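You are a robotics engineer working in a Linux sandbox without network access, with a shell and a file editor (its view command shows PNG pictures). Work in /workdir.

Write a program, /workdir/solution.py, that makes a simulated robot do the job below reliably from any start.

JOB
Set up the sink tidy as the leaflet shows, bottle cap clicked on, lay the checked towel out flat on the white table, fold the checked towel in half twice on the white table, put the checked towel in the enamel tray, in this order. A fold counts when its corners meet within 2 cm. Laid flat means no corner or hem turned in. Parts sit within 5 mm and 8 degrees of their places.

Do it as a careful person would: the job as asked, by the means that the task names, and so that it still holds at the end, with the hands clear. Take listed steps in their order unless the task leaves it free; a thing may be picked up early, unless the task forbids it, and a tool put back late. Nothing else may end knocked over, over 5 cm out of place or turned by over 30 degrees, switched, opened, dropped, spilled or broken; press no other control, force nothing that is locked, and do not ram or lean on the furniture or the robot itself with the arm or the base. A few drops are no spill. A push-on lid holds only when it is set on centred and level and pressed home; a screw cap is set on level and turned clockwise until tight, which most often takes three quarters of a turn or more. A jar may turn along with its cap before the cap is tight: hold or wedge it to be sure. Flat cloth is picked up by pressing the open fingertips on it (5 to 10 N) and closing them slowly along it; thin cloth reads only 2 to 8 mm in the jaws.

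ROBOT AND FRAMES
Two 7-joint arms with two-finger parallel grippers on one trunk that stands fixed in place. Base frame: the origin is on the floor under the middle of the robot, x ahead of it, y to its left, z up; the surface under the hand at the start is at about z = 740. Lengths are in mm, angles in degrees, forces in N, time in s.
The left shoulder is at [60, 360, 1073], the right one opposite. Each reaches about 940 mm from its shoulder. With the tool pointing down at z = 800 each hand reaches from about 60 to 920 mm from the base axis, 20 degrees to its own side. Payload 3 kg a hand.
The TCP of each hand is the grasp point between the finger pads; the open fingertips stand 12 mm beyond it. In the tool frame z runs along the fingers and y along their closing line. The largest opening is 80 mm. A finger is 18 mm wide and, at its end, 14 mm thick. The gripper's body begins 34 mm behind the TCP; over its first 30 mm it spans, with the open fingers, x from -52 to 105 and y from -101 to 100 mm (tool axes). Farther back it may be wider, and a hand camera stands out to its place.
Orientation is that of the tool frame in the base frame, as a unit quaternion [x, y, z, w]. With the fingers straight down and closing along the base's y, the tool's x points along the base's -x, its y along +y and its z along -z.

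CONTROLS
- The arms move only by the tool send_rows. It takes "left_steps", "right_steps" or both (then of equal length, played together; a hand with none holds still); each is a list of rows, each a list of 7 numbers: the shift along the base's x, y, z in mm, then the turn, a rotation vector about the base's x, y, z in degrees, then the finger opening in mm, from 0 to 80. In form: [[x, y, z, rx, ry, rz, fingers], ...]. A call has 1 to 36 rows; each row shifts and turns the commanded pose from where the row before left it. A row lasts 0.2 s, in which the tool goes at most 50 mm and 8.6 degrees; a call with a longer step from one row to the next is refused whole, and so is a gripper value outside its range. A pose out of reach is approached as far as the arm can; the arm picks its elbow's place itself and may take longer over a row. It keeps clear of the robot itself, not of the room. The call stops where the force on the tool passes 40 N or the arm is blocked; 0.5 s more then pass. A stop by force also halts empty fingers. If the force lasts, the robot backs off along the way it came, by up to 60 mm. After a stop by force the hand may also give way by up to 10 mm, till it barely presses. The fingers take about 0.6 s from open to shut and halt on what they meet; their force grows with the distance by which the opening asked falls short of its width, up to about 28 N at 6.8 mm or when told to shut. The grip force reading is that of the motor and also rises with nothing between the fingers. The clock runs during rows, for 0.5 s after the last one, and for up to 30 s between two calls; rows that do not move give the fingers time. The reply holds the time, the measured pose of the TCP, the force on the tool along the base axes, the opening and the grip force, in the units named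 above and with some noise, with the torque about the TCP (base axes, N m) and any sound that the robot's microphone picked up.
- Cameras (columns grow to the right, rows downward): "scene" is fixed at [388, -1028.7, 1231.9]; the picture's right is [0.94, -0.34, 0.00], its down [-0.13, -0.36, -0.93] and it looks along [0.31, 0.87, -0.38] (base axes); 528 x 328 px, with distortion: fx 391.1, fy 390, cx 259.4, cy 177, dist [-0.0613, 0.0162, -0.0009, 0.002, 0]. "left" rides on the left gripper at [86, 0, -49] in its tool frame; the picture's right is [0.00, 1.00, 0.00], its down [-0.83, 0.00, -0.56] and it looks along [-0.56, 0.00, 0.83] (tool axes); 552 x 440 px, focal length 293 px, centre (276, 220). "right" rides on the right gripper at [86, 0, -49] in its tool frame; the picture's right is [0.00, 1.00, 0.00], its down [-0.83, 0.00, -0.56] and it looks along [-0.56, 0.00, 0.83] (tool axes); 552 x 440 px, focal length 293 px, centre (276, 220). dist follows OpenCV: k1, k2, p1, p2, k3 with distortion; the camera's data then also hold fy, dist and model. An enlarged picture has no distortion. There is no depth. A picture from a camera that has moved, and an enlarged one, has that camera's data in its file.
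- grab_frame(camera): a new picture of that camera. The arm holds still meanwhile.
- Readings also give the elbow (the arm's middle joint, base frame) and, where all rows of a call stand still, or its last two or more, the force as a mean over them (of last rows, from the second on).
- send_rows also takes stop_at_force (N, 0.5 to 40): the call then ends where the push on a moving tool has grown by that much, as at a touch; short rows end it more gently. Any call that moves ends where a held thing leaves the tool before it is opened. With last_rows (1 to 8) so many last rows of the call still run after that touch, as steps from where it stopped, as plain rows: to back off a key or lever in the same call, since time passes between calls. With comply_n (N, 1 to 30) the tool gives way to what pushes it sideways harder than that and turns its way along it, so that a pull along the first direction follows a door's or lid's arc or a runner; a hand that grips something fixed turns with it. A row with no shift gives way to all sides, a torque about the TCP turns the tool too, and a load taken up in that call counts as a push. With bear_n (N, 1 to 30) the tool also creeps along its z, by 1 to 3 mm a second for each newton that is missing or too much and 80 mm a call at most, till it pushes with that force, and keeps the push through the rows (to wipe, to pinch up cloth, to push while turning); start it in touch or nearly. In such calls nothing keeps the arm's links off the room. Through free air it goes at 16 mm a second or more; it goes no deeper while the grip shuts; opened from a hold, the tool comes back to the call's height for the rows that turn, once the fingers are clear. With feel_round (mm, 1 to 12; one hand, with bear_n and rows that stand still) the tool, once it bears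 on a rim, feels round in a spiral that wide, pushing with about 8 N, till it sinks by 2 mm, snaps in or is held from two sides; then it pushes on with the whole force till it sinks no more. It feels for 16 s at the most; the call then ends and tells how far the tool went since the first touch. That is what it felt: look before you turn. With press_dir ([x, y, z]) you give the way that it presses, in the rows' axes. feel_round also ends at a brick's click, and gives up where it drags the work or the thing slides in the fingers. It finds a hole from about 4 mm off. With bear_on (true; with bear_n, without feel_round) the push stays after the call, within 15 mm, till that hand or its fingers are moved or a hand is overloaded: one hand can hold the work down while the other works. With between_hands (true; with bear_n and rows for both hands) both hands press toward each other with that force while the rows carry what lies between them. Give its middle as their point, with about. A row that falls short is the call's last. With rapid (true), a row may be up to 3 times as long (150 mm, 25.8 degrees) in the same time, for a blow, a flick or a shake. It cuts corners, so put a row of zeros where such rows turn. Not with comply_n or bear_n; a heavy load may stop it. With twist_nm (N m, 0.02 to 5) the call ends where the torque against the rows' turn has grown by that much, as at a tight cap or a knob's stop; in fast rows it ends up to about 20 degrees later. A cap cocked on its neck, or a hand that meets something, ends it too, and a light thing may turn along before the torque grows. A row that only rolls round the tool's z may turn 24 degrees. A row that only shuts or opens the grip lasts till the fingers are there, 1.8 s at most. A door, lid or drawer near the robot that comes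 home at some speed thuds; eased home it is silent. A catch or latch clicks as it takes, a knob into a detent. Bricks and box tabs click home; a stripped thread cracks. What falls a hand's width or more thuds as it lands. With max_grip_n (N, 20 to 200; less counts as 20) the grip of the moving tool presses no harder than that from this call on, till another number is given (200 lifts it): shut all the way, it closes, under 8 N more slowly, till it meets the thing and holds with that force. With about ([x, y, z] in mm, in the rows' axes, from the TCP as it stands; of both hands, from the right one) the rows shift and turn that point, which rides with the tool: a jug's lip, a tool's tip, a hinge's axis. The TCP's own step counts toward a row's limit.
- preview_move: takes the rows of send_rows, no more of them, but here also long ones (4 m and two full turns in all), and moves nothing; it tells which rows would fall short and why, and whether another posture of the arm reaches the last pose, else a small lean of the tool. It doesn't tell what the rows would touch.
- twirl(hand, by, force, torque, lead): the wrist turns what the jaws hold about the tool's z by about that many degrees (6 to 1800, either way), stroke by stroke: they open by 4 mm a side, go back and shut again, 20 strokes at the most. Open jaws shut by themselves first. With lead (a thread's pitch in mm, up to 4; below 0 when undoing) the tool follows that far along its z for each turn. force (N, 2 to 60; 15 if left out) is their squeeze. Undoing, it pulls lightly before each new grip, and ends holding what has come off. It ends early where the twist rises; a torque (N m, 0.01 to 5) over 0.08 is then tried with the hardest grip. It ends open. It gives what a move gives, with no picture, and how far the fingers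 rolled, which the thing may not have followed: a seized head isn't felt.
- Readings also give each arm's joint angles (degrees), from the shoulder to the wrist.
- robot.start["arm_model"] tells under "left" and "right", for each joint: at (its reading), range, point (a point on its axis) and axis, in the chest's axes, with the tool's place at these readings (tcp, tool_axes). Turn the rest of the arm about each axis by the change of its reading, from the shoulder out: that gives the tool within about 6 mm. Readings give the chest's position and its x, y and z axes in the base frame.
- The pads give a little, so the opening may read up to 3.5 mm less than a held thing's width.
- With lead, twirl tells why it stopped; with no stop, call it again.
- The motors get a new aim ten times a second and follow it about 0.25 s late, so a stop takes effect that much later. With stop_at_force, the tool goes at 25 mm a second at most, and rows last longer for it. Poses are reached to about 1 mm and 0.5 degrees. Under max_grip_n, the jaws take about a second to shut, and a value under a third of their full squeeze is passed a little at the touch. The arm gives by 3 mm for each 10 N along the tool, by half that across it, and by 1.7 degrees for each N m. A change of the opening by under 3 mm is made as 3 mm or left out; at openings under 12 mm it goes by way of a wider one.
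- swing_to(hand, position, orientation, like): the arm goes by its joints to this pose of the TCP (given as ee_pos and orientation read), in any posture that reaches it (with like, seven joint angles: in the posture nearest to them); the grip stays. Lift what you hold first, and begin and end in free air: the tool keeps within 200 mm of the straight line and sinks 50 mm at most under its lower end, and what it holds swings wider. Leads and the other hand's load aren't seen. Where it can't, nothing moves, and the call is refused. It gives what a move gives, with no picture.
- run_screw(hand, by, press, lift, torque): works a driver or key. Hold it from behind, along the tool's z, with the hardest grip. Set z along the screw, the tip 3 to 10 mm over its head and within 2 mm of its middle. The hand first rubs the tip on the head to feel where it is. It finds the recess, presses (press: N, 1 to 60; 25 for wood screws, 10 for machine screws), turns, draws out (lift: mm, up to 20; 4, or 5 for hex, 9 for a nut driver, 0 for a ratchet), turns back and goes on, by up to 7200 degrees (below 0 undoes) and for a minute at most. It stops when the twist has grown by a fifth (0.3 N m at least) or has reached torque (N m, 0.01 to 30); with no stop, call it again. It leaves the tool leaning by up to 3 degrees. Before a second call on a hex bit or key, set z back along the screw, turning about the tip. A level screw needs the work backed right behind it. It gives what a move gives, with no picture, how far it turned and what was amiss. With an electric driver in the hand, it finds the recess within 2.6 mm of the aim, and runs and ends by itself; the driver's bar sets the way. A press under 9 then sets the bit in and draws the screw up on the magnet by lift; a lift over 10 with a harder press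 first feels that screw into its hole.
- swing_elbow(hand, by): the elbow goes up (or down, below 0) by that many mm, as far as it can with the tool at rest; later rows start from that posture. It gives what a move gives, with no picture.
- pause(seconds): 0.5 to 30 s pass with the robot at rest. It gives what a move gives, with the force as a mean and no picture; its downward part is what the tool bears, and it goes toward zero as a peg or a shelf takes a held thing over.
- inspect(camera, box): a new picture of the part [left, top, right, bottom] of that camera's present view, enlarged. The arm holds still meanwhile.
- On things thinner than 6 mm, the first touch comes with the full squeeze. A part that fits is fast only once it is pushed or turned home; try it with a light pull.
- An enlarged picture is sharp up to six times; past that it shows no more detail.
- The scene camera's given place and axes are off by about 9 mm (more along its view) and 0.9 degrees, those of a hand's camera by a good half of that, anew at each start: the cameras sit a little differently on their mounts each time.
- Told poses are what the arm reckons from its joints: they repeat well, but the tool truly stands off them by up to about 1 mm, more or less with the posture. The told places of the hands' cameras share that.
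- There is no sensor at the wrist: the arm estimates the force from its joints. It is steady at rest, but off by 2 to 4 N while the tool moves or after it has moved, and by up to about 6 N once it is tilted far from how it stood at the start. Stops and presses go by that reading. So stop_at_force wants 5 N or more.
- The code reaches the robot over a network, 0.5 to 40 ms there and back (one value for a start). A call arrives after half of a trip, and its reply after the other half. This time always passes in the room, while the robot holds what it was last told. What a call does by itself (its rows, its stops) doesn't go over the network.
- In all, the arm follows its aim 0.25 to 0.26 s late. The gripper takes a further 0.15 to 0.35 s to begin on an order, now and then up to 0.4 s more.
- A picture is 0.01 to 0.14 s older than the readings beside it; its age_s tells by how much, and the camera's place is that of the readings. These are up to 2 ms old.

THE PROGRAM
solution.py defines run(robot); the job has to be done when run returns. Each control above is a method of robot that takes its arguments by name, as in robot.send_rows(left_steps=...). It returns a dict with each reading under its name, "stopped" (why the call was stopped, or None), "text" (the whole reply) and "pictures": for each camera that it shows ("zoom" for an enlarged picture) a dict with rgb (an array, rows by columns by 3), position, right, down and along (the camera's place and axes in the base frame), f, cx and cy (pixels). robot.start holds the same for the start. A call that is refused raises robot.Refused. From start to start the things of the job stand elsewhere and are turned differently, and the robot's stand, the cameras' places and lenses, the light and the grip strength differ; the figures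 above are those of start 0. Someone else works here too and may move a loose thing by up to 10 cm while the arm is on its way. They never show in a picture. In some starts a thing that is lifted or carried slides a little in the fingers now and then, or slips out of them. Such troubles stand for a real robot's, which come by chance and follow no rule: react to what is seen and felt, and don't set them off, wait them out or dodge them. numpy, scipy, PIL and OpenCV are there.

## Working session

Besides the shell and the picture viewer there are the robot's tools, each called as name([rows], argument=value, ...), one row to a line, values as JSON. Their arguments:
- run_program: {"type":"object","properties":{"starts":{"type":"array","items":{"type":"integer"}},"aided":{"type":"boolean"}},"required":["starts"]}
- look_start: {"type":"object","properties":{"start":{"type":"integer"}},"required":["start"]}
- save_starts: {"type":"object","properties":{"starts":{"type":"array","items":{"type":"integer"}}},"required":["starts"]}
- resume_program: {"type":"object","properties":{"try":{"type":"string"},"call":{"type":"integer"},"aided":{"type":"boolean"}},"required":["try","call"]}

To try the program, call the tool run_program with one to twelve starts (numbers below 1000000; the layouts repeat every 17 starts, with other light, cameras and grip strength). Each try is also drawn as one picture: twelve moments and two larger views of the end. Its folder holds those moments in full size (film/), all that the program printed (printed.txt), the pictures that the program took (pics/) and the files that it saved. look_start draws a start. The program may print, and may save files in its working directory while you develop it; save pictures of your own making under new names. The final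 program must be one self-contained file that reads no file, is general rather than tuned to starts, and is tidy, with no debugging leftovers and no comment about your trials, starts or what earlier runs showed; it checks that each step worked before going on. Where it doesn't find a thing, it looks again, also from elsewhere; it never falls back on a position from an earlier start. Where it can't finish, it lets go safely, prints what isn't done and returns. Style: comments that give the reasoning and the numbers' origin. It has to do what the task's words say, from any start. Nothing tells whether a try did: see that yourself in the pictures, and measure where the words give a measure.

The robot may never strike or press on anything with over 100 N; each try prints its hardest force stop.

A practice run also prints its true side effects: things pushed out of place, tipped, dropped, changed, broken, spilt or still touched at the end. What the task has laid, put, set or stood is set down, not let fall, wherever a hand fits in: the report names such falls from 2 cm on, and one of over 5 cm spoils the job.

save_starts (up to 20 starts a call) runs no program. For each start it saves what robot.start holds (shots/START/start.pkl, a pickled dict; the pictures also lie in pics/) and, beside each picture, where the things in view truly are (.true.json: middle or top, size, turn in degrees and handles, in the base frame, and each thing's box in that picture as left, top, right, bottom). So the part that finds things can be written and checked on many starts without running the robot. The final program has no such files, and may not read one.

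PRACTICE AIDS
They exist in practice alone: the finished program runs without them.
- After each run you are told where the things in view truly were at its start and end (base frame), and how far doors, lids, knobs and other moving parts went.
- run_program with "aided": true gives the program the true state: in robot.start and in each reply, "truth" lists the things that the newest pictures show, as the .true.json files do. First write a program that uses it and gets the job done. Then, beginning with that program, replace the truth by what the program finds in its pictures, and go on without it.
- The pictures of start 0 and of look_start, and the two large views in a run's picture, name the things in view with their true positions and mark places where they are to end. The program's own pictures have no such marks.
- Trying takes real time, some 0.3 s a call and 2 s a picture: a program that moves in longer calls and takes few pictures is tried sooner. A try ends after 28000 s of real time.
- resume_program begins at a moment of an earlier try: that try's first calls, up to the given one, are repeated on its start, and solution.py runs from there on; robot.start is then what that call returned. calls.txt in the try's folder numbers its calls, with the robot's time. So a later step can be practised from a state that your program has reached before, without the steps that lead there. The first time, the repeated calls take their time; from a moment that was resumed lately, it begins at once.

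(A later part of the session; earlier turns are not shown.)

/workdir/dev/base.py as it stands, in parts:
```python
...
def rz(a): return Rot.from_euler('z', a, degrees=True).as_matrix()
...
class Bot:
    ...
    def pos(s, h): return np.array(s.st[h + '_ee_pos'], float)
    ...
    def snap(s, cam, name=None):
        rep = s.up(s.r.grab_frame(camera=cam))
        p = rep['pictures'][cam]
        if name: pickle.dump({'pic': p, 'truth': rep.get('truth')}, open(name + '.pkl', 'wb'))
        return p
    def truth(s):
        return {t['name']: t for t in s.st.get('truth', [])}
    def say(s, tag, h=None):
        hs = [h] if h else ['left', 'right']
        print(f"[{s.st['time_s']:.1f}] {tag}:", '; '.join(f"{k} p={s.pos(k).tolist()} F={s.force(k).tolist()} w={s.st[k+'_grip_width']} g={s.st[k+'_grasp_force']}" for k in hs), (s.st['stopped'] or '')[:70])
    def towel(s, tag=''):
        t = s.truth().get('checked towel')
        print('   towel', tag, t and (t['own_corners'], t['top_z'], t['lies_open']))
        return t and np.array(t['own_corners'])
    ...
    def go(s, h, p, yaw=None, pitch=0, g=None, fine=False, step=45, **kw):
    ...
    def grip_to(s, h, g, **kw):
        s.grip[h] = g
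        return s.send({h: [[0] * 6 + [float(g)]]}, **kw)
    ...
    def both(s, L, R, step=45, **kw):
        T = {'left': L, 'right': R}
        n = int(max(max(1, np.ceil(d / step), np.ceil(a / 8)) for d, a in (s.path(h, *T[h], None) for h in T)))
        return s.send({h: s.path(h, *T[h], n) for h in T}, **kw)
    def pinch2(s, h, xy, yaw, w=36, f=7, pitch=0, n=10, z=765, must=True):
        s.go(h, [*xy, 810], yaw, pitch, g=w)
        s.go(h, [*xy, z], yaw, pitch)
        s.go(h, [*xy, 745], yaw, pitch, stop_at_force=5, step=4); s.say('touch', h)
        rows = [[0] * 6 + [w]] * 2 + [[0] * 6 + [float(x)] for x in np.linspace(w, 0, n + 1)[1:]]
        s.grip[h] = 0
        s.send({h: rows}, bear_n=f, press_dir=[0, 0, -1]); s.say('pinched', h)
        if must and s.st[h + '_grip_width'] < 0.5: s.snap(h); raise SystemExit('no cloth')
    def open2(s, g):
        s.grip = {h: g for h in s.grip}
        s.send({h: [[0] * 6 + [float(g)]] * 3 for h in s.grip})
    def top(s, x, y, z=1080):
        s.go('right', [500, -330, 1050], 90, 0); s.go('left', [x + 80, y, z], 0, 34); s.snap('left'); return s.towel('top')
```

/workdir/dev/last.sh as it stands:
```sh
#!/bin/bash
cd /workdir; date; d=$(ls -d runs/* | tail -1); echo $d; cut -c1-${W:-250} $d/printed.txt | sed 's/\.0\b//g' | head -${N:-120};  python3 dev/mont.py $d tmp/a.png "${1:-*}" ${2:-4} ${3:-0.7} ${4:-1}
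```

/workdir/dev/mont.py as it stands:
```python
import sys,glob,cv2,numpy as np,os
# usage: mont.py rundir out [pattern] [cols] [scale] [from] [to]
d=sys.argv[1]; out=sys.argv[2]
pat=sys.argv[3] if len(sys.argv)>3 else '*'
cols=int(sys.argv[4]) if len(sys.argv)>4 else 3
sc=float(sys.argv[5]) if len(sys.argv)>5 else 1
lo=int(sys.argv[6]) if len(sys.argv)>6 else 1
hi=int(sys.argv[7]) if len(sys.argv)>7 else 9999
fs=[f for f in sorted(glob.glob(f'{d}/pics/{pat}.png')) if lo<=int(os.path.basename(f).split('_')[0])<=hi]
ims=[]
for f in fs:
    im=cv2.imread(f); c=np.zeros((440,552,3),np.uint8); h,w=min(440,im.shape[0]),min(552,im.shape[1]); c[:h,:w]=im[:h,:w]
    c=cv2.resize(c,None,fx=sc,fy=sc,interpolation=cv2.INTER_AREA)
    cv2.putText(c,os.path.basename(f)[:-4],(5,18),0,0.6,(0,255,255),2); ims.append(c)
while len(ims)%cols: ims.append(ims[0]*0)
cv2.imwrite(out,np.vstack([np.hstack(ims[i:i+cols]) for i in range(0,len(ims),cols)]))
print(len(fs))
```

resume_program(try="runs/005_start3", call=111, aided=true)

```text
start 3: the program ran to its end; ended at 259 s after 73 calls; force stops 0; side effects: none; picture: runs/009_start3/film.png
truly, at the start (base frame, mm): sink tidy middle [547.0, -189.0, 756.0], turned -180.0 degrees; dish sponge middle [768.0, -227.0, 769.0], turned 130.0 degrees; brush cup middle [463.0, -427.0, 773.0], turned 123.0 degrees; pot brush middle [809.0, -451.0, 790.0], turned 165.0 degrees; soap bottle middle [595.0, -325.0, 797.0], turned 81.0 degrees; bottle cap middle [475.0, -540.0, 753.0], turned -65.0 degrees; checked towel middle [700.0, 41.0, 753.0], its own corners [[542.0, -70.0, 741.0], [868.0, -70.0, 741.0], [861.0, 141.0, 743.0], [530.0, 152.0, 741.0]], 39% lying open; white table top [775.0, 20.0, 740.0], turned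 90.0 degrees; towel tray top [685.0, 376.0, 744.0], turned -90.0 degrees; enamel tray middle [685.0, 376.0, 754.0], turned -90.0 degrees
truly, at the end (base frame, mm): sink tidy middle [695.0, -522.0, 756.0], turned -100.0 degrees; dish sponge middle [729.0, -527.0, 775.0], turned -100.0 degrees; brush cup middle [687.0, -480.0, 779.0], turned 124.0 degrees; pot brush middle [687.0, -480.0, 800.0], turned 165.0 degrees; soap bottle middle [672.0, -556.0, 803.0], turned -101.0 degrees; bottle cap middle [475.0, -540.0, 753.0], turned -65.0 degrees; checked towel middle [683.0, 21.0, 750.0], its own corners [[527.0, -76.0, 741.0], [852.0, -96.0, 741.0], [863.0, 124.0, 742.0], [530.0, 151.0, 741.0]], 46% lying open; white table top [775.0, 20.0, 740.0], turned 90.0 degrees; towel tray top [685.0, 525.0, 744.0], turned -90.0 degrees; enamel tray middle [685.0, 525.0, 754.0], turned -90.0 degrees
[190.0] pinched: right p=[557.7, -28.9, 759.4] F=[0.1, -0.6, 6.9] w=4.3 g=13.9 
[191.4] up: right p=[557.5, -28.8, 781.8] F=[2.5, -1.2, -1.2] w=2.7 g=22.6 
   towel  ([[541.0, -44.0, 741.0], [865.0, -78.0, 741.0], [861.0, 141.0, 743.0], [530.0, 152.0, 741.0]], 783.0, 0.41)
   towel  ([[541.0, -52.0, 741.0], [864.0, -80.0, 741.0], [861.0, 141.0, 743.0], [530.0, 152.0, 741.0]], 781.0, 0.41)
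---- 180 25 50 14 9
[198.4] touch: right p=[556.3, -26.4, 759.9] F=[2.2, -1.5, 3.6] w=49.7 g=0.0 stopped in row 4 (right hand): the force on the tool changed by as muc
[208.5] pinched: right p=[555.9, -25.8, 759.8] F=[1.9, -1.4, 8.2] w=8.3 g=18.5 
[210.0] up: right p=[555.8, -26.3, 781.4] F=[1.3, -2.9, 1.7] w=4.1 g=23.1 
   towel  ([[545.0, -31.0, 741.0], [857.0, -97.0, 741.0], [861.0, 141.0, 742.0], [530.0, 152.0, 741.0]], 799.0, 0.41)
   towel  ([[545.0, -37.0, 741.0], [857.0, -97.0, 741.0], [861.0, 141.0, 742.0], [530.0, 152.0, 741.0]], 783.0, 0.42)
---- 90 0 30 5 7
[218.5] touch: right p=[570.5, -22.3, 756.7] F=[-0.4, 0.5, 1.7] w=30.1 g=0.1 stopped in row 4 (right hand): the force on the tool changed by as muc
[221.7] pinched: right p=[570.7, -21.5, 756.4] F=[0.0, 0.0, 6.4] w=9.9 g=22.4 
[222.7] up: right p=[570.4, -22.3, 777.3] F=[0.2, -1.6, -1.2] w=3.1 g=6.3 
   towel  ([[546.0, -49.0, 741.0], [854.0, -96.0, 741.0], [862.0, 139.0, 742.0], [530.0, 152.0, 741.0]], 789.0, 0.42)
   towel  ([[544.0, -53.0, 741.0], [856.0, -96.0, 741.0], [862.0, 138.0, 742.0], [530.0, 152.0, 741.0]], 776.0, 0.43)
---- 90 0 24 3 6
[229.3] touch: right p=[570.0, -38.2, 757.1] F=[1.5, -3.3, 0.9] w=23.9 g=0.1 stopped in row 4 (right hand): the force on the tool changed by as muc
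[236.0] pinched: right p=[569.3, -37.2, 756.4] F=[-0.1, -2.5, 6.1] w=8.3 g=2.3 
[237.4] up: right p=[569.2, -38.1, 778.6] F=[0.7, -2.9, -0.8] w=2.9 g=18.4 
   towel  ([[542.0, -56.0, 741.0], [856.0, -96.0, 741.0], [862.0, 138.0, 742.0], [530.0, 152.0, 741.0]], 781.0, 0.43)
   towel  ([[537.0, -60.0, 741.0], [856.0, -96.0, 741.0], [863.0, 134.0, 741.0], [530.0, 152.0, 741.0]], 776.0, 0.44)
---- 90 0 36 1 7
[244.0] touch: right p=[562.0, -45.4, 755.8] F=[1.9, -3.1, 0.9] w=35.8 g=0.1 stopped in row 5 (right hand): the force on the tool changed by as muc
[249.9] pinched: right p=[562.3, -44.7, 755.9] F=[0.5, -2.9, 8.0] w=8.5 g=2.7 
[251.3] up: right p=[561.0, -45.3, 777.1] F=[1.0, -1.4, 0.1] w=3.2 g=18.2 
   towel  ([[532.0, -65.0, 741.0], [853.0, -95.0, 741.0], [864.0, 128.0, 741.0], [530.0, 152.0, 741.0]], 783.0, 0.44)
```

```bash
/workdir/dev/last.sh '*' 3 0.9 136
```

```text
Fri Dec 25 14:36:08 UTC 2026
runs/009_start3
   towel  ([[542, -70, 741], [868, -70, 741], [861, 141, 743], [530, 152, 741]], 781, 0.39)
---- 180 0 30 5 7
[149.5] touch: right p=[556.9, -44.7, 756.5] F=[1.1, -2.1, 2.3] w=29.7 g=0 stopped in row 5 (right hand): the force on the tool changed by as muc
[157] pinched: right p=[557.8, -43.9, 756.9] F=[-1.2, -1.2, 8.3] w=2.5 g=10.7 
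[157.9] up: right p=[556.5, -44.9, 777.8] F=[0.6, -0.7, 0.5] w=2.5 g=10.4 
   towel  ([[544, -69, 742], [868, -70, 741], [861, 141, 743], [530, 152, 741]], 781, 0.4)
   towel  ([[544, -71, 741], [868, -70, 741], [861, 141, 743], [530, 152, 741]], 781, 0.4)
---- 180 0 36 10 7
[164.5] touch: right p=[559.3, -45.5, 756.3] F=[-0.4, -1.8, 2.6] w=35.6 g=0.3 stopped in row 4 (right hand): the force on the tool changed by as muc
[168.2] pinched: right p=[559.1, -44.7, 756.2] F=[0.6, -1.7, 7.3] w=2.9 g=16.8 
[169.2] up: right p=[558.4, -45.8, 777.6] F=[-0.3, -0.4, -1.4] w=2.9 g=16.4 
   towel  ([[546, -67, 742], [868, -70, 741], [861, 141, 743], [530, 152, 741]], 781, 0.4)
   towel  ([[543, -61, 741], [868, -70, 741], [861, 141, 743], [530, 152, 741]], 779, 0.4)
---- 180 25 36 10 7
[175.6] touch: right p=[557.9, -35.6, 759.6] F=[1, -0.9, 4.9] w=35.8 g=0.2 stopped in row 4 (right hand): the force on the tool changed by as muc
[179.9] pinched: right p=[558, -35.9, 759.1] F=[0.3, -2.6, 7.7] w=2.7 g=18.4 
[180.8] up: right p=[557.7, -36.4, 781.6] F=[1.6, -1.7, -0.1] w=2.5 g=18.8 
   towel  ([[542, -49, 741], [868, -71, 741], [861, 141, 743], [530, 152, 741]], 785, 0.41)
   towel  ([[542, -54, 741], [868, -71, 741], [861, 141, 743], [530, 152, 741]], 778, 0.41)
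---- 180 15 36 10 7
[186.9] touch: right p=[557.2, -28.6, 759.7] F=[-0.1, -1.4, 2.3] w=35.6 g=0.5 stopped in row 4 (right hand): the force on the tool changed by as muc
[190] pinched: right p=[557.7, -28.9, 759.4] F=[0.1, -0.6, 6.9] w=4.3 g=13.9 
[191.4] up: right p=[557.5, -28.8, 781.8] F=[2.5, -1.2, -1.2] w=2.7 g=22.6 
   towel  ([[541, -44, 741], [865, -78, 741], [861, 141, 743], [530, 152, 741]], 783, 0.41)
   towel  ([[541, -52, 741], [864, -80, 741], [861, 141, 743], [530, 152, 741]], 781, 0.41)
---- 180 25 50 14 9
[198.4] touch: right p=[556.3, -26.4, 759.9] F=[2.2, -1.5, 3.6] w=49.7 g=0 stopped in row 4 (right hand): the force on the tool changed by as muc
[208.5] pinched: right p=[555.9, -25.8, 759.8] F=[1.9, -1.4, 8.2] w=8.3 g=18.5 
[210] up: right p=[555.8, -26.3, 781.4] F=[1.3, -2.9, 1.7] w=4.1 g=23.1 
   towel  ([[545, -31, 741], [857, -97, 741], [861, 141, 742], [530, 152, 741]], 799, 0.41)
   towel  ([[545, -37, 741], [857, -97, 741], [861, 141, 742], [530, 152, 741]], 783, 0.42)
---- 90 0 30 5 7
[218.5] touch: right p=[570.5, -22.3, 756.7] F=[-0.4, 0.5, 1.7] w=30.1 g=0.1 stopped in row 4 (right hand): the force on the tool changed by as muc
[221.7] pinched: right p=[570.7, -21.5, 756.4] F=[0, 0, 6.4] w=9.9 g=22.4 
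[222.7] up: right p=[570.4, -22.3, 777.3] F=[0.2, -1.6, -1.2] w=3.1 g=6.3 
   towel  ([[546, -49, 741], [854, -96, 741], [862, 139, 742], [530, 152, 741]], 789, 0.42)
   towel  ([[544, -53, 741], [856, -96, 741], [862, 138, 742], [530, 152, 741]], 776, 0.43)
---- 90 0 24 3 6
[229.3] touch: right p=[570, -38.2, 757.1] F=[1.5, -3.3, 0.9] w=23.9 g=0.1 stopped in row 4 (right hand): the force on the tool changed by as muc
[236] pinched: right p=[569.3, -37.2, 756.4] F=[-0.1, -2.5, 6.1] w=8.3 g=2.3 
[237.4] up: right p=[569.2, -38.1, 778.6] F=[0.7, -2.9, -0.8] w=2.9 g=18.4 
   towel  ([[542, -56, 741], [856, -96, 741], [862, 138, 742], [530, 152, 741]], 781, 0.43)
   towel  ([[537, -60, 741], [856, -96, 741], [863, 134, 741], [530, 152, 741]], 776, 0.44)
---- 90 0 36 1 7
[244] touch: right p=[562, -45.4, 755.8] F=[1.9, -3.1, 0.9] w=35.8 g=0.1 stopped in row 5 (right hand): the force on the tool changed by as muc
[249.9] pinched: right p=[562.3, -44.7, 755.9] F=[0.5, -2.9, 8] w=8.5 g=2.7 
[251.3] up: right p=[561, -45.3, 777.1] F=[1, -1.4, 0.1] w=3.2 g=18.2 
   towel  ([[532, -65, 741], [853, -95, 741], [864, 128, 741], [530, 152, 741]], 783, 0.44)
8
```

View /workdir/tmp/a.png

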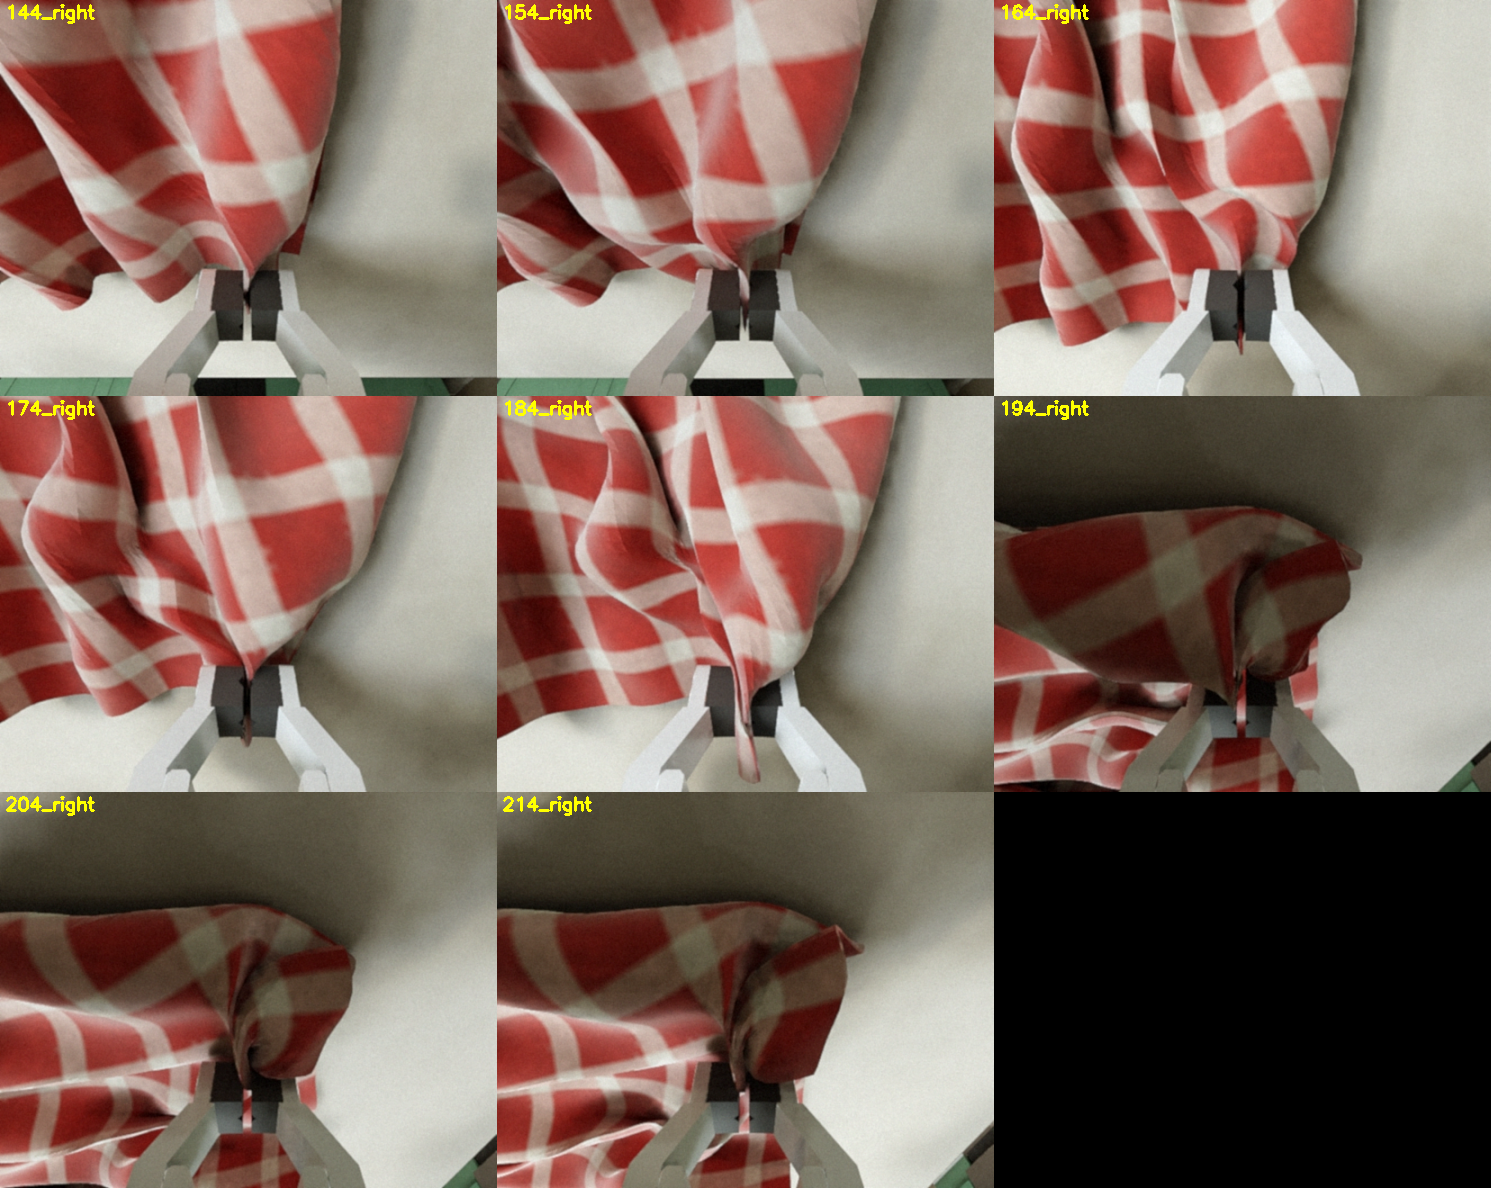

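```bash
cd /workdir; cat > dev/e7.py <<'EOF'
def run(robot):
    try: run2(robot)
    except SystemExit as e: print(e)
def frame(p, q):
    u = (q - p)[:2]; u = u / np.linalg.norm(u)
    return u, np.array([-u[1], u[0]]), np.degrees(np.arctan2(u[1], u[0]))
def run2(robot):
    b = Bot(robot)
    t = b.truth()['enamel tray']; c = np.array(t['centre']); a = t['yaw']
    p = c + rz(a) @ [116, 0, 0]
    b.go('left', [*p[:2], 800], a + 90, g=30); b.go('left', [*p[:2], 763]); b.grip_to('left', 0)
    b.go('left', [p[0], p[1] + 150, 763], step=25); b.grip_to('left', 30); b.go('left', [p[0], p[1] + 150, 900])
    c = b.towel()
    ex, ey, a = frame(c[0], c[1])
    pr = c[1][:2] - 28 * ex + 15 * ey
    pl = c[2][:2] - 28 * ex - 15 * ey
    b.both(([*pl, 900], a - 90, 0), ([*pr - [0, 50], 950], a + 90, 0))
    b.pinch2('left', pl, a - 90); b.snap('left'); b.towel()
    b.go('left', b.pos('left') + [0, 40, 50], step=20); c = b.towel()
    pr = c[1][:2] - 28 * ex + 15 * ey
    b.pinch2('right', pr, a + 90); b.snap('right'); b.towel()
    yc = 170
    def two(x, z, half, step, pitch=0):
        b.both(([x, yc + half, z], -90, pitch), ([x, yc - half, z], 90, pitch), step=step); b.towel()
    two(520, 1100, 170, 25)
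    two(330, 1100, 228, 20); b.snap('scene'); b.snap('left'); b.say('hang')
    two(330, 1055, 228, 15)
    two(600, 785, 228, 20); b.snap('scene')
    two(620, 757, 228, 10); b.snap('left')
    b.open2(36); b.towel()
    two(620, 850, 228, 20)
    c = b.top(470, yc); print('FLAT')
    m0 = (c[0] + c[3])[:2] / 2; m1 = (c[1] + c[2])[:2] / 2
    u, v, a = frame(m0, m1)
    pn, pf = m0 + 18 * u, m1 - 18 * u
    b.both(([*pf, 900], a - 180, 0), ([*pn - [0, 50], 900], a, 0))
    b.pinch2('left', pf, a - 180); b.towel()
    b.pinch2('right', pn, a); b.towel()
    def two(s, z, step):
        b.both(([*pf + s * v, z], a - 180, 0), ([*pn + s * v, z], a, 0), step=step); b.towel()
    two(0, 960, 15); b.snap('scene'); b.say('up')
    two(0, 1010, 15); b.snap('scene')
    two(-120, 1010, 15); b.snap('scene')
    two(-120, 990, 15)
    two(110, 775, 15); b.snap('scene')
    two(125, 758, 10); b.snap('left')
    b.open2(36); b.towel()
    two(125, 900, 20)
    c = b.top(470, yc); print('FOLDED')
EOF
cat dev/base.py dev/e7.py > solution.py
```

```text
(no output)
```

run_program(starts=[6], aided=true)

```text
start 6: the program ran to its end; ended at 105 s after 57 calls; force stops 0; side effects: none; picture: runs/010_start6/film.png
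truly, at the start (base frame, mm): sink tidy middle [513.0, -355.0, 756.0], turned 58.0 degrees; dish sponge middle [580.0, -150.0, 769.0], turned -112.0 degrees; brush cup middle [467.0, -193.0, 773.0], turned 142.0 degrees; pot brush middle [305.0, -273.0, 790.0], turned 16.0 degrees; soap bottle middle [678.0, -315.0, 797.0], turned 2.0 degrees; bottle cap middle [367.0, -187.0, 753.0], turned -106.0 degrees; checked towel middle [499.0, 157.0, 751.0], its own corners [[341.0, 42.0, 741.0], [667.0, 41.0, 741.0], [658.0, 255.0, 741.0], [327.0, 261.0, 741.0]], 43% lying open; white table top [625.0, 70.0, 740.0], turned 90.0 degrees; towel tray top [478.0, 461.0, 744.0], turned -69.0 degrees; sink tidy leaflet middle [842.0, -181.0, 873.0], turned -84.0 degrees; enamel tray middle [478.0, 461.0, 754.0], turned -69.0 degrees
truly, at the end (base frame, mm): sink tidy middle [513.0, -355.0, 756.0], turned 58.0 degrees; dish sponge middle [580.0, -150.0, 769.0], turned -112.0 degrees; brush cup middle [467.0, -193.0, 773.0], turned 142.0 degrees; pot brush middle [305.0, -273.0, 790.0], turned 16.0 degrees; soap bottle middle [678.0, -315.0, 797.0], turned 2.0 degrees; bottle cap middle [367.0, -187.0, 753.0], turned -106.0 degrees; checked towel middle [491.0, 189.0, 744.0], its own corners [[301.0, 70.0, 741.0], [652.0, 66.0, 741.0], [661.0, 107.0, 741.0], [320.0, 85.0, 741.0]], 48% lying open; white table top [625.0, 70.0, 740.0], turned 90.0 degrees; towel tray top [478.0, 613.0, 744.0], turned -69.0 degrees; sink tidy leaflet middle [842.0, -181.0, 873.0], turned -84.0 degrees
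391.0, 747.0]], 1057.0, 0.14)
   towel  ([[303.0, -73.0, 741.0], [612.0, -71.0, 763.0], [603.0, 413.0, 770.0], [317.0, 400.0, 741.0]], 788.0, 0.81)
   towel  ([[310.0, -73.0, 741.0], [636.0, -71.0, 741.0], [624.0, 415.0, 743.0], [330.0, 404.0, 741.0]], 761.0, 0.85)
   towel  ([[308.0, -74.0, 741.0], [655.0, -73.0, 741.0], [637.0, 407.0, 749.0], [331.0, 404.0, 741.0]], 762.0, 0.91)
   towel  ([[308.0, -74.0, 741.0], [656.0, -73.0, 741.0], [651.0, 405.0, 748.0], [331.0, 404.0, 741.0]], 761.0, 0.92)
   towel top ([[308.0, -74.0, 741.0], [656.0, -73.0, 741.0], [651.0, 405.0, 748.0], [331.0, 404.0, 741.0]], 761.0, 0.92)
FLAT
[64.6] touch: left p=[635.8, 166.1, 754.2] F=[2.1, 0.6, 1.8] w=36.3 g=0.1 stopped in row 5 (left hand): the force on the tool changed by as much
[67.8] pinched: left p=[636.9, 165.7, 754.0] F=[2.0, 1.5, 6.2] w=1.7 g=37.7 
   towel  ([[316.0, -76.0, 741.0], [666.0, -59.0, 741.0], [672.0, 406.0, 743.0], [334.0, 406.0, 741.0]], 759.0, 0.92)
[72.0] touch: right p=[338.4, 165.2, 754.8] F=[0.5, -0.9, 1.4] w=36.3 g=0.1 stopped in row 5 (right hand): the force on the tool changed by as muc
[77.1] pinched: right p=[338.2, 165.7, 754.5] F=[0.2, -1.1, 7.4] w=2.5 g=42.3 
   towel  ([[307.0, -57.0, 741.0], [659.0, -60.0, 741.0], [668.0, 408.0, 741.0], [327.0, 413.0, 741.0]], 759.0, 0.91)
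   towel  ([[306.0, 106.0, 741.0], [654.0, 100.0, 741.0], [671.0, 253.0, 741.0], [326.0, 265.0, 741.0]], 959.0, 0.31)
[80.6] up: left p=[634.9, 166.3, 959.7] F=[1.6, 1.2, -2.4] w=1.7 g=36.7; right p=[336.4, 164.4, 957.6] F=[0.5, -0.1, -0.2] w=2.3 g=42.3 
   towel  ([[311.0, 174.0, 780.0], [654.0, 157.0, 778.0], [673.0, 179.0, 765.0], [331.0, 153.0, 757.0]], 1010.0, 0.12)
   towel  ([[306.0, 44.0, 779.0], [653.0, 43.0, 778.0], [672.0, 58.0, 765.0], [329.0, 47.0, 755.0]], 1011.0, 0.11)
   towel  ([[308.0, 48.0, 759.0], [654.0, 42.0, 758.0], [669.0, 85.0, 748.0], [327.0, 61.0, 744.0]], 990.0, 0.14)
   towel  ([[304.0, 55.0, 741.0], [656.0, 58.0, 741.0], [662.0, 114.0, 741.0], [324.0, 72.0, 741.0]], 776.0, 0.49)
   towel  ([[302.0, 69.0, 741.0], [654.0, 70.0, 741.0], [661.0, 108.0, 743.0], [320.0, 84.0, 741.0]], 764.0, 0.49)
   towel  ([[301.0, 70.0, 741.0], [652.0, 66.0, 741.0], [661.0, 107.0, 741.0], [320.0, 85.0, 741.0]], 771.0, 0.47)
   towel  ([[301.0, 70.0, 741.0], [652.0, 66.0, 741.0], [661.0, 107.0, 741.0], [320.0, 85.0, 741.0]], 771.0, 0.48)
   towel top ([[301.0, 70.0, 741.0], [652.0, 66.0, 741.0], [661.0, 107.0, 741.0], [320.0, 85.0, 741.0]], 771.0, 0.48)
FOLDED
```

```bash
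/workdir/dev/last.sh '*' 4 0.75
```

```text
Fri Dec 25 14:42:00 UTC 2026
runs/010_start6
   towel  ([[341, 42, 741], [667, 41, 741], [658, 255, 741], [327, 261, 741]], 779, 0.43)
[15.3] touch: left p=[629.4, 239.8, 756.7] F=[2.2, 1, 1.4] w=35.7 g=0 stopped in row 5 (left hand): the force on the tool changed by as much
[19.8] pinched: left p=[630.4, 240.2, 755.5] F=[1.2, 0.2, 6.9] w=4.4 g=42.2 
   towel  ([[341, 42, 741], [667, 41, 741], [634, 257, 741], [335, 265, 741]], 779, 0.42)
   towel  ([[341, 42, 741], [667, 41, 741], [633, 298, 787], [338, 262, 741]], 806, 0.45)
[25.1] touch: right p=[639.1, 56.2, 754.1] F=[0, -0.5, 0.8] w=35.7 g=0.1 stopped in row 5 (right hand): the force on the tool changed by as muc
[28.2] pinched: right p=[639.9, 55.9, 753.7] F=[1.4, -0.1, 6.7] w=2.3 g=29.2 
   towel  ([[345, 42, 741], [655, 41, 741], [633, 298, 787], [338, 262, 741]], 806, 0.45)
   towel  ([[545, -61, 785], [531, -15, 1071], [523, 358, 1084], [509, 346, 790]], 1103, 0.18)
   towel  ([[288, -69, 790], [342, -69, 1077], [333, 413, 1085], [312, 387, 791]], 1104, 0.17)
[34.3] hang: left p=[329.7, 395.4, 1100.7] F=[4, -12, -0.4] w=4.2 g=42.5; right p=[329.4, -54.9, 1101.8] F=[0.6, 11.6, 0.7] w=2.3 g=29.7 
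   towel  ([[294, -70, 744], [343, -71, 1032], [332, 415, 1039], [337, 391, 747]], 1057, 0.14)
   towel  ([[303, -73, 741], [612, -71, 763], [603, 413, 770], [317, 400, 741]], 788, 0.81)
   towel  ([[310, -73, 741], [636, -71, 741], [624, 415, 743], [330, 404, 741]], 761, 0.85)
   towel  ([[308, -74, 741], [655, -73, 741], [637, 407, 749], [331, 404, 741]], 762, 0.91)
   towel  ([[308, -74, 741], [656, -73, 741], [651, 405, 748], [331, 404, 741]], 761, 0.92)
   towel top ([[308, -74, 741], [656, -73, 741], [651, 405, 748], [331, 404, 741]], 761, 0.92)
FLAT
[64.6] touch: left p=[635.8, 166.1, 754.2] F=[2.1, 0.6, 1.8] w=36.3 g=0.1 stopped in row 5 (left hand): the force on the tool changed by as much
[67.8] pinched: left p=[636.9, 165.7, 754] F=[2, 1.5, 6.2] w=1.7 g=37.7 
   towel  ([[316, -76, 741], [666, -59, 741], [672, 406, 743], [334, 406, 741]], 759, 0.92)
[72] touch: right p=[338.4, 165.2, 754.8] F=[0.5, -0.9, 1.4] w=36.3 g=0.1 stopped in row 5 (right hand): the force on the tool changed by as muc
[77.1] pinched: right p=[338.2, 165.7, 754.5] F=[0.2, -1.1, 7.4] w=2.5 g=42.3 
   towel  ([[307, -57, 741], [659, -60, 741], [668, 408, 741], [327, 413, 741]], 759, 0.91)
   towel  ([[306, 106, 741], [654, 100, 741], [671, 253, 741], [326, 265, 741]], 959, 0.31)
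[80.6] up: left p=[634.9, 166.3, 959.7] F=[1.6, 1.2, -2.4] w=1.7 g=36.7; right p=[336.4, 164.4, 957.6] F=[0.5, -0.1, -0.2] w=2.3 g=42.3 
   towel  ([[311, 174, 780], [654, 157, 778], [673, 179, 765], [331, 153, 757]], 1010, 0.12)
   towel  ([[306, 44, 779], [653, 43, 778], [672, 58, 765], [329, 47, 755]], 1011, 0.11)
   towel  ([[308, 48, 759], [654, 42, 758], [669, 85, 748], [327, 61, 744]], 990, 0.14)
   towel  ([[304, 55, 741], [656, 58, 741], [662, 114, 741], [324, 72, 741]], 776, 0.49)
   towel  ([[302, 69, 741], [654, 70, 741], [661, 108, 743], [320, 84, 741]], 764, 0.49)
   towel  ([[301, 70, 741], [652, 66, 741], [661, 107, 741], [320, 85, 741]], 771, 0.47)
   towel  ([[301, 70, 741], [652, 66, 741], [661, 107, 741], [320, 85, 741]], 771, 0.48)
   towel top ([[301, 70, 741], [652, 66, 741], [661, 107, 741], [320, 85, 741]], 771, 0.48)
FOLDED
13
```

View /workdir/tmp/a.png

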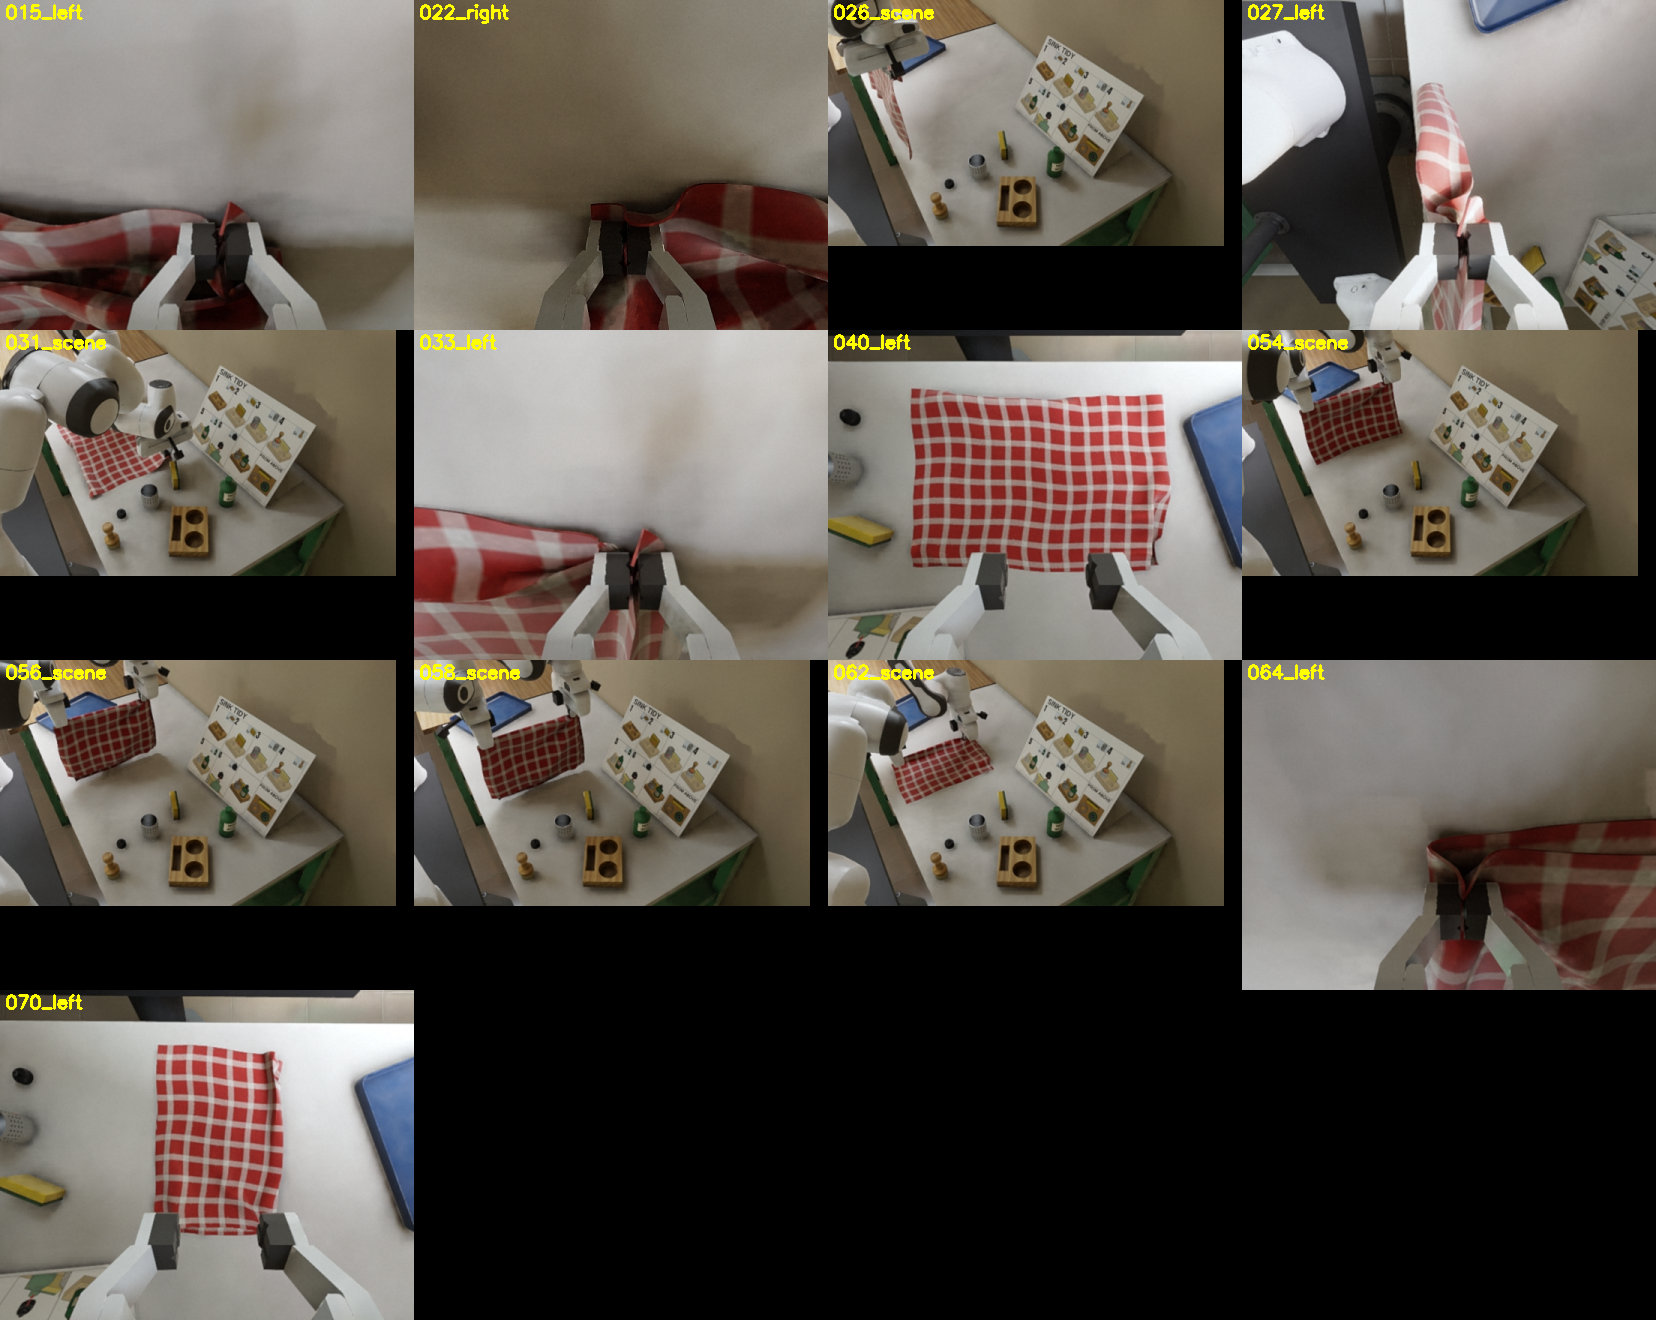

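```bash
cd /workdir; sed -n 28,40p runs/010_start6/calls.txt; python3 -c "
import cv2
im=cv2.imread('runs/010_start6/pics/040_left.png')[20:330,80:480]
cv2.imwrite('tmp/b.png',cv2.resize(im,None,fx=3,fy=3,interpolation=cv2.INTER_CUBIC))"
cat > dev/e8.py <<'EOF'
def run(robot):
    try: run2(robot)
    except SystemExit as e: print(e)
def frame(p, q):
    u = (q - p)[:2]; u = u / np.linalg.norm(u)
    return u, np.array([-u[1], u[0]]), np.degrees(np.arctan2(u[1], u[0]))
def run2(robot):
    b = Bot(robot)
    c = b.towel()
    pr = c[0][:2] + [28, 15]; pl = c[3][:2] + [28, -15]
    b.both(([*pl, 900], -90, 0), ([*pr, 900], 90, 0))
    b.pinch2('left', pl, -90); b.pinch2('right', pr, 90); b.towel()
    yc = 170
    def two(x, z, half, step, pitch=0):
        b.both(([x, yc + half, z], -90, pitch), ([x, yc - half, z], 90, pitch), step=step); b.towel()
    two(450, 950, 215, 30)
    two(650, 1100, 215, 25)
    two(650, 1100, 232, 10); b.snap('scene'); b.say('hang')
    two(640, 1060, 232, 15)
    two(350, 785, 232, 20); b.say('low')
    two(315, 757, 232, 10)
    b.open2(36); b.towel()
    two(315, 850, 232, 20)
    c = b.top(430, yc); print('FLAT')
    m0 = (c[0] + c[3])[:2] / 2; m1 = (c[1] + c[2])[:2] / 2
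    u, v, a = frame(m0, m1)
    pn, pf = m0 + 18 * u, m1 - 18 * u
    b.both(([*pf, 900], a - 180, 0), ([*pn - [0, 50], 900], a, 0))
    b.pinch2('left', pf, a - 180); b.towel()
    b.pinch2('right', pn, a); b.towel()
    def two(s, z, step):
        b.both(([*pf + s * v, z], a - 180, 0), ([*pn + s * v, z], a, 0), step=step); b.towel()
    two(0, 1020, 20); b.say('up')
    two(-120, 1020, 15); b.snap('scene')
    two(-115, 995, 15)
    two(110, 775, 15)
    two(135, 758, 10); b.snap('left')
    b.open2(36); b.towel()
    two(135, 900, 20)
    c = b.top(430, yc); print('FOLDED')
    # second fold, far end onto the near end
    far = (c[1] + c[2])[:2] / 2; near = (c[0] + c[3])[:2] / 2
    u, v, a = frame(near, far)
    pr = far - 28 * u + 18 * v; pl = far - 28 * u + 225 * v
    b.both(([*pl, 900], a - 90, 0), ([*pr, 900], a + 90, 0))
    b.pinch2('left', pl, a - 90); b.pinch2('right', pr, a + 90); b.towel()
    D = np.linalg.norm(far - near) - 56
    def two(s, z, step):
        b.both(([*pl - s * u, z], a - 90, 0), ([*pr - s * u, z], a + 90, 0), step=step); b.towel()
    two(40, 840, 15); b.snap('scene'); b.snap('right')
    two(D / 2, 890, 15); b.snap('scene')
    two(D - 50, 830, 15); b.snap('right')
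    two(D, 768, 10); b.snap('right'); b.snap('left')
    b.open2(36); b.towel()
    two(D, 900, 20)
    c = b.top(400, yc); print('FOLDED 2')
EOF
cat dev/base.py dev/e8.py > solution.py
```

```text
28 49.1 s send_rows
29 50.6 s send_rows
30 53.0 s send_rows
31 55.9 s send_rows
32 55.9 s grab_frame
33 61.0 s send_rows
34 62.3 s send_rows
35 63.1 s send_rows
36 64.6 s send_rows
37 67.8 s send_rows
38 69.0 s send_rows
39 70.5 s send_rows
40 72.0 s send_rows
```

View /workdir/tmp/b.png

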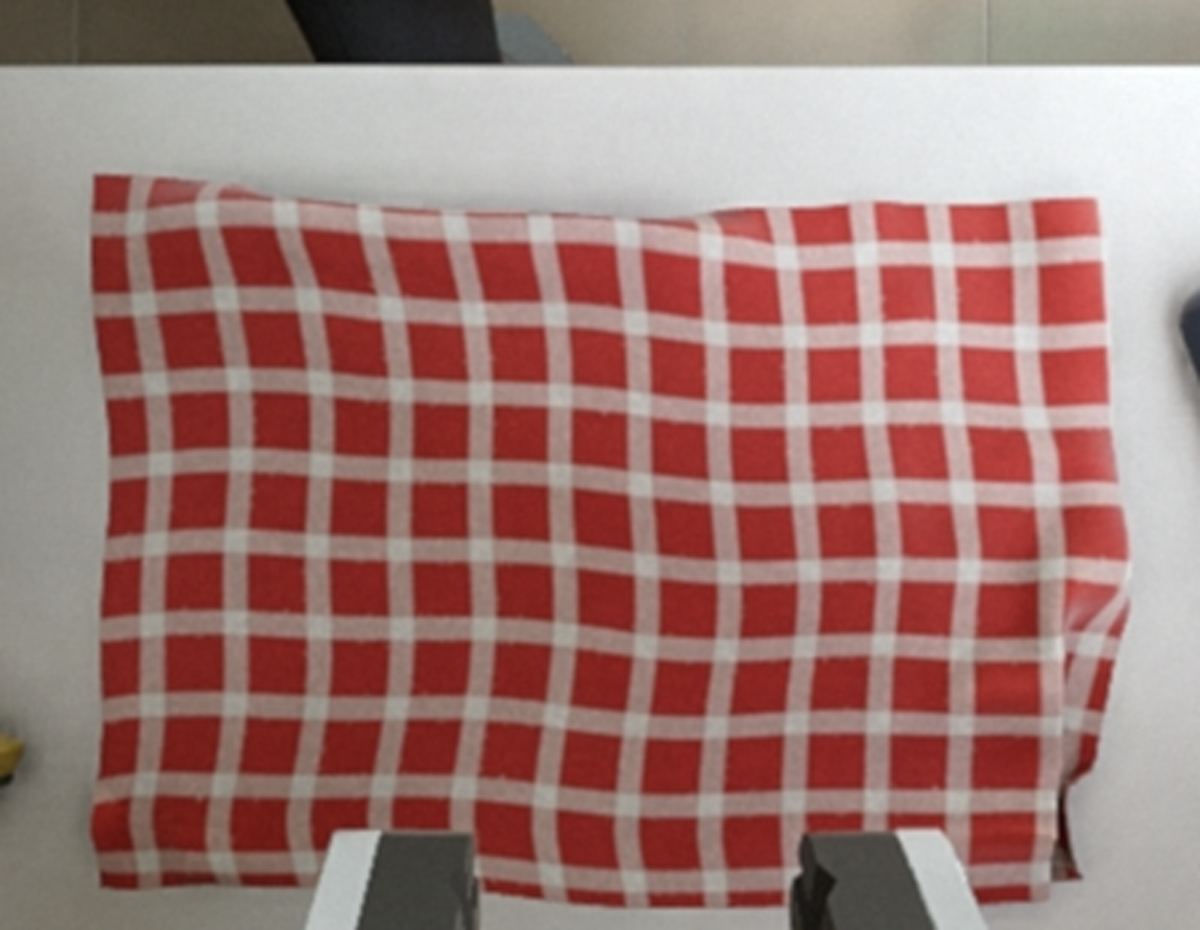

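```bash
cd /workdir; python3 - <<'EOF'
s=open('dev/e8.py').read()
s=s.replace("""    two(650, 1100, 215, 25)
    two(650, 1100, 232, 10); b.snap('scene'); b.say('hang')
    two(640, 1060, 232, 15)
    two(350, 785, 232, 20); b.say('low')
""","""    two(720, 1100, 215, 25)
    two(720, 1100, 232, 10); b.snap('scene'); b.say('hang')
    two(370, 785, 232, 30); b.say('low')
""")
open('dev/e8.py','w').write(s)
EOF
cat dev/base.py dev/e8.py > solution.py
```

```text
(no output)
```

resume_program(try="runs/010_start6", call=32, aided=true)

```text
start 6: the program ran to its end; ended at 72 s after 10 calls; force stops 1, the hardest at 40 N; side effects: red towel is still touched; picture: runs/011_start6/film.png
truly, at the start (base frame, mm): sink tidy middle [513.0, -355.0, 756.0], turned 58.0 degrees; dish sponge middle [580.0, -150.0, 769.0], turned -112.0 degrees; brush cup middle [467.0, -193.0, 773.0], turned 142.0 degrees; pot brush middle [305.0, -273.0, 790.0], turned 16.0 degrees; soap bottle middle [678.0, -315.0, 797.0], turned 2.0 degrees; bottle cap middle [367.0, -187.0, 753.0], turned -106.0 degrees; checked towel middle [499.0, 157.0, 751.0], its own corners [[341.0, 42.0, 741.0], [667.0, 41.0, 741.0], [658.0, 255.0, 741.0], [327.0, 261.0, 741.0]], 43% lying open; white table top [625.0, 70.0, 740.0], turned 90.0 degrees; towel tray top [478.0, 461.0, 744.0], turned -69.0 degrees; sink tidy leaflet middle [842.0, -181.0, 873.0], turned -84.0 degrees; enamel tray middle [478.0, 461.0, 754.0], turned -69.0 degrees
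truly, at the end (base frame, mm): sink tidy middle [513.0, -355.0, 756.0], turned 58.0 degrees; dish sponge middle [580.0, -150.0, 769.0], turned -112.0 degrees; brush cup middle [467.0, -193.0, 773.0], turned 142.0 degrees; pot brush middle [305.0, -273.0, 790.0], turned 16.0 degrees; soap bottle middle [678.0, -315.0, 797.0], turned 2.0 degrees; bottle cap middle [367.0, -187.0, 753.0], turned -106.0 degrees; checked towel middle [491.0, 181.0, 742.0], its own corners [[314.0, -73.0, 741.0], [656.0, -74.0, 741.0], [651.0, 405.0, 748.0], [344.0, 409.0, 741.0]], 92% lying open; white table top [625.0, 70.0, 740.0], turned 90.0 degrees; enamel tray middle [478.0, 613.0, 754.0], turned -69.0 degrees
   towel  ([[308.0, -74.0, 741.0], [656.0, -73.0, 741.0], [651.0, 405.0, 748.0], [331.0, 404.0, 741.0]], 761.0, 0.92)
[62.8] touch: left p=[359.8, 389.1, 753.8] F=[1.0, -3.2, 19.5] w=36.3 g=0.1 stopped in row 5 (left hand): the force on the tool changed by as much
[64.1] pinched: left p=[360.0, 389.1, 755.0] F=[3.1, 1.4, 1.4] w=29.3 g=0.0 stopped in row 3 (left hand): the force on the tool passed its limit a
[67.5] touch: right p=[336.0, -59.0, 754.0] F=[-0.4, 0.2, 5.1] w=36.3 g=0.0 stopped in row 5 (right hand): the force on the tool changed by as muc
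[71.6] pinched: right p=[335.9, -58.5, 753.9] F=[-0.6, -0.9, 4.7] w=0.0 g=31.9 
no cloth
```

```bash
/workdir/dev/last.sh '*' 4 0.75 42
```

```text
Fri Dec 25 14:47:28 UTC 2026
runs/011_start6
   towel  ([[308, -74, 741], [656, -73, 741], [651, 405, 748], [331, 404, 741]], 761, 0.92)
[62.8] touch: left p=[359.8, 389.1, 753.8] F=[1, -3.2, 19.5] w=36.3 g=0.1 stopped in row 5 (left hand): the force on the tool changed by as much
[64.1] pinched: left p=[360, 389.1, 755] F=[3.1, 1.4, 1.4] w=29.3 g=0 stopped in row 3 (left hand): the force on the tool passed its limit a
[67.5] touch: right p=[336, -59, 754] F=[-0.4, 0.2, 5.1] w=36.3 g=0 stopped in row 5 (right hand): the force on the tool changed by as muc
[71.6] pinched: right p=[335.9, -58.5, 753.9] F=[-0.6, -0.9, 4.7] w=0 g=31.9 
no cloth
1
```

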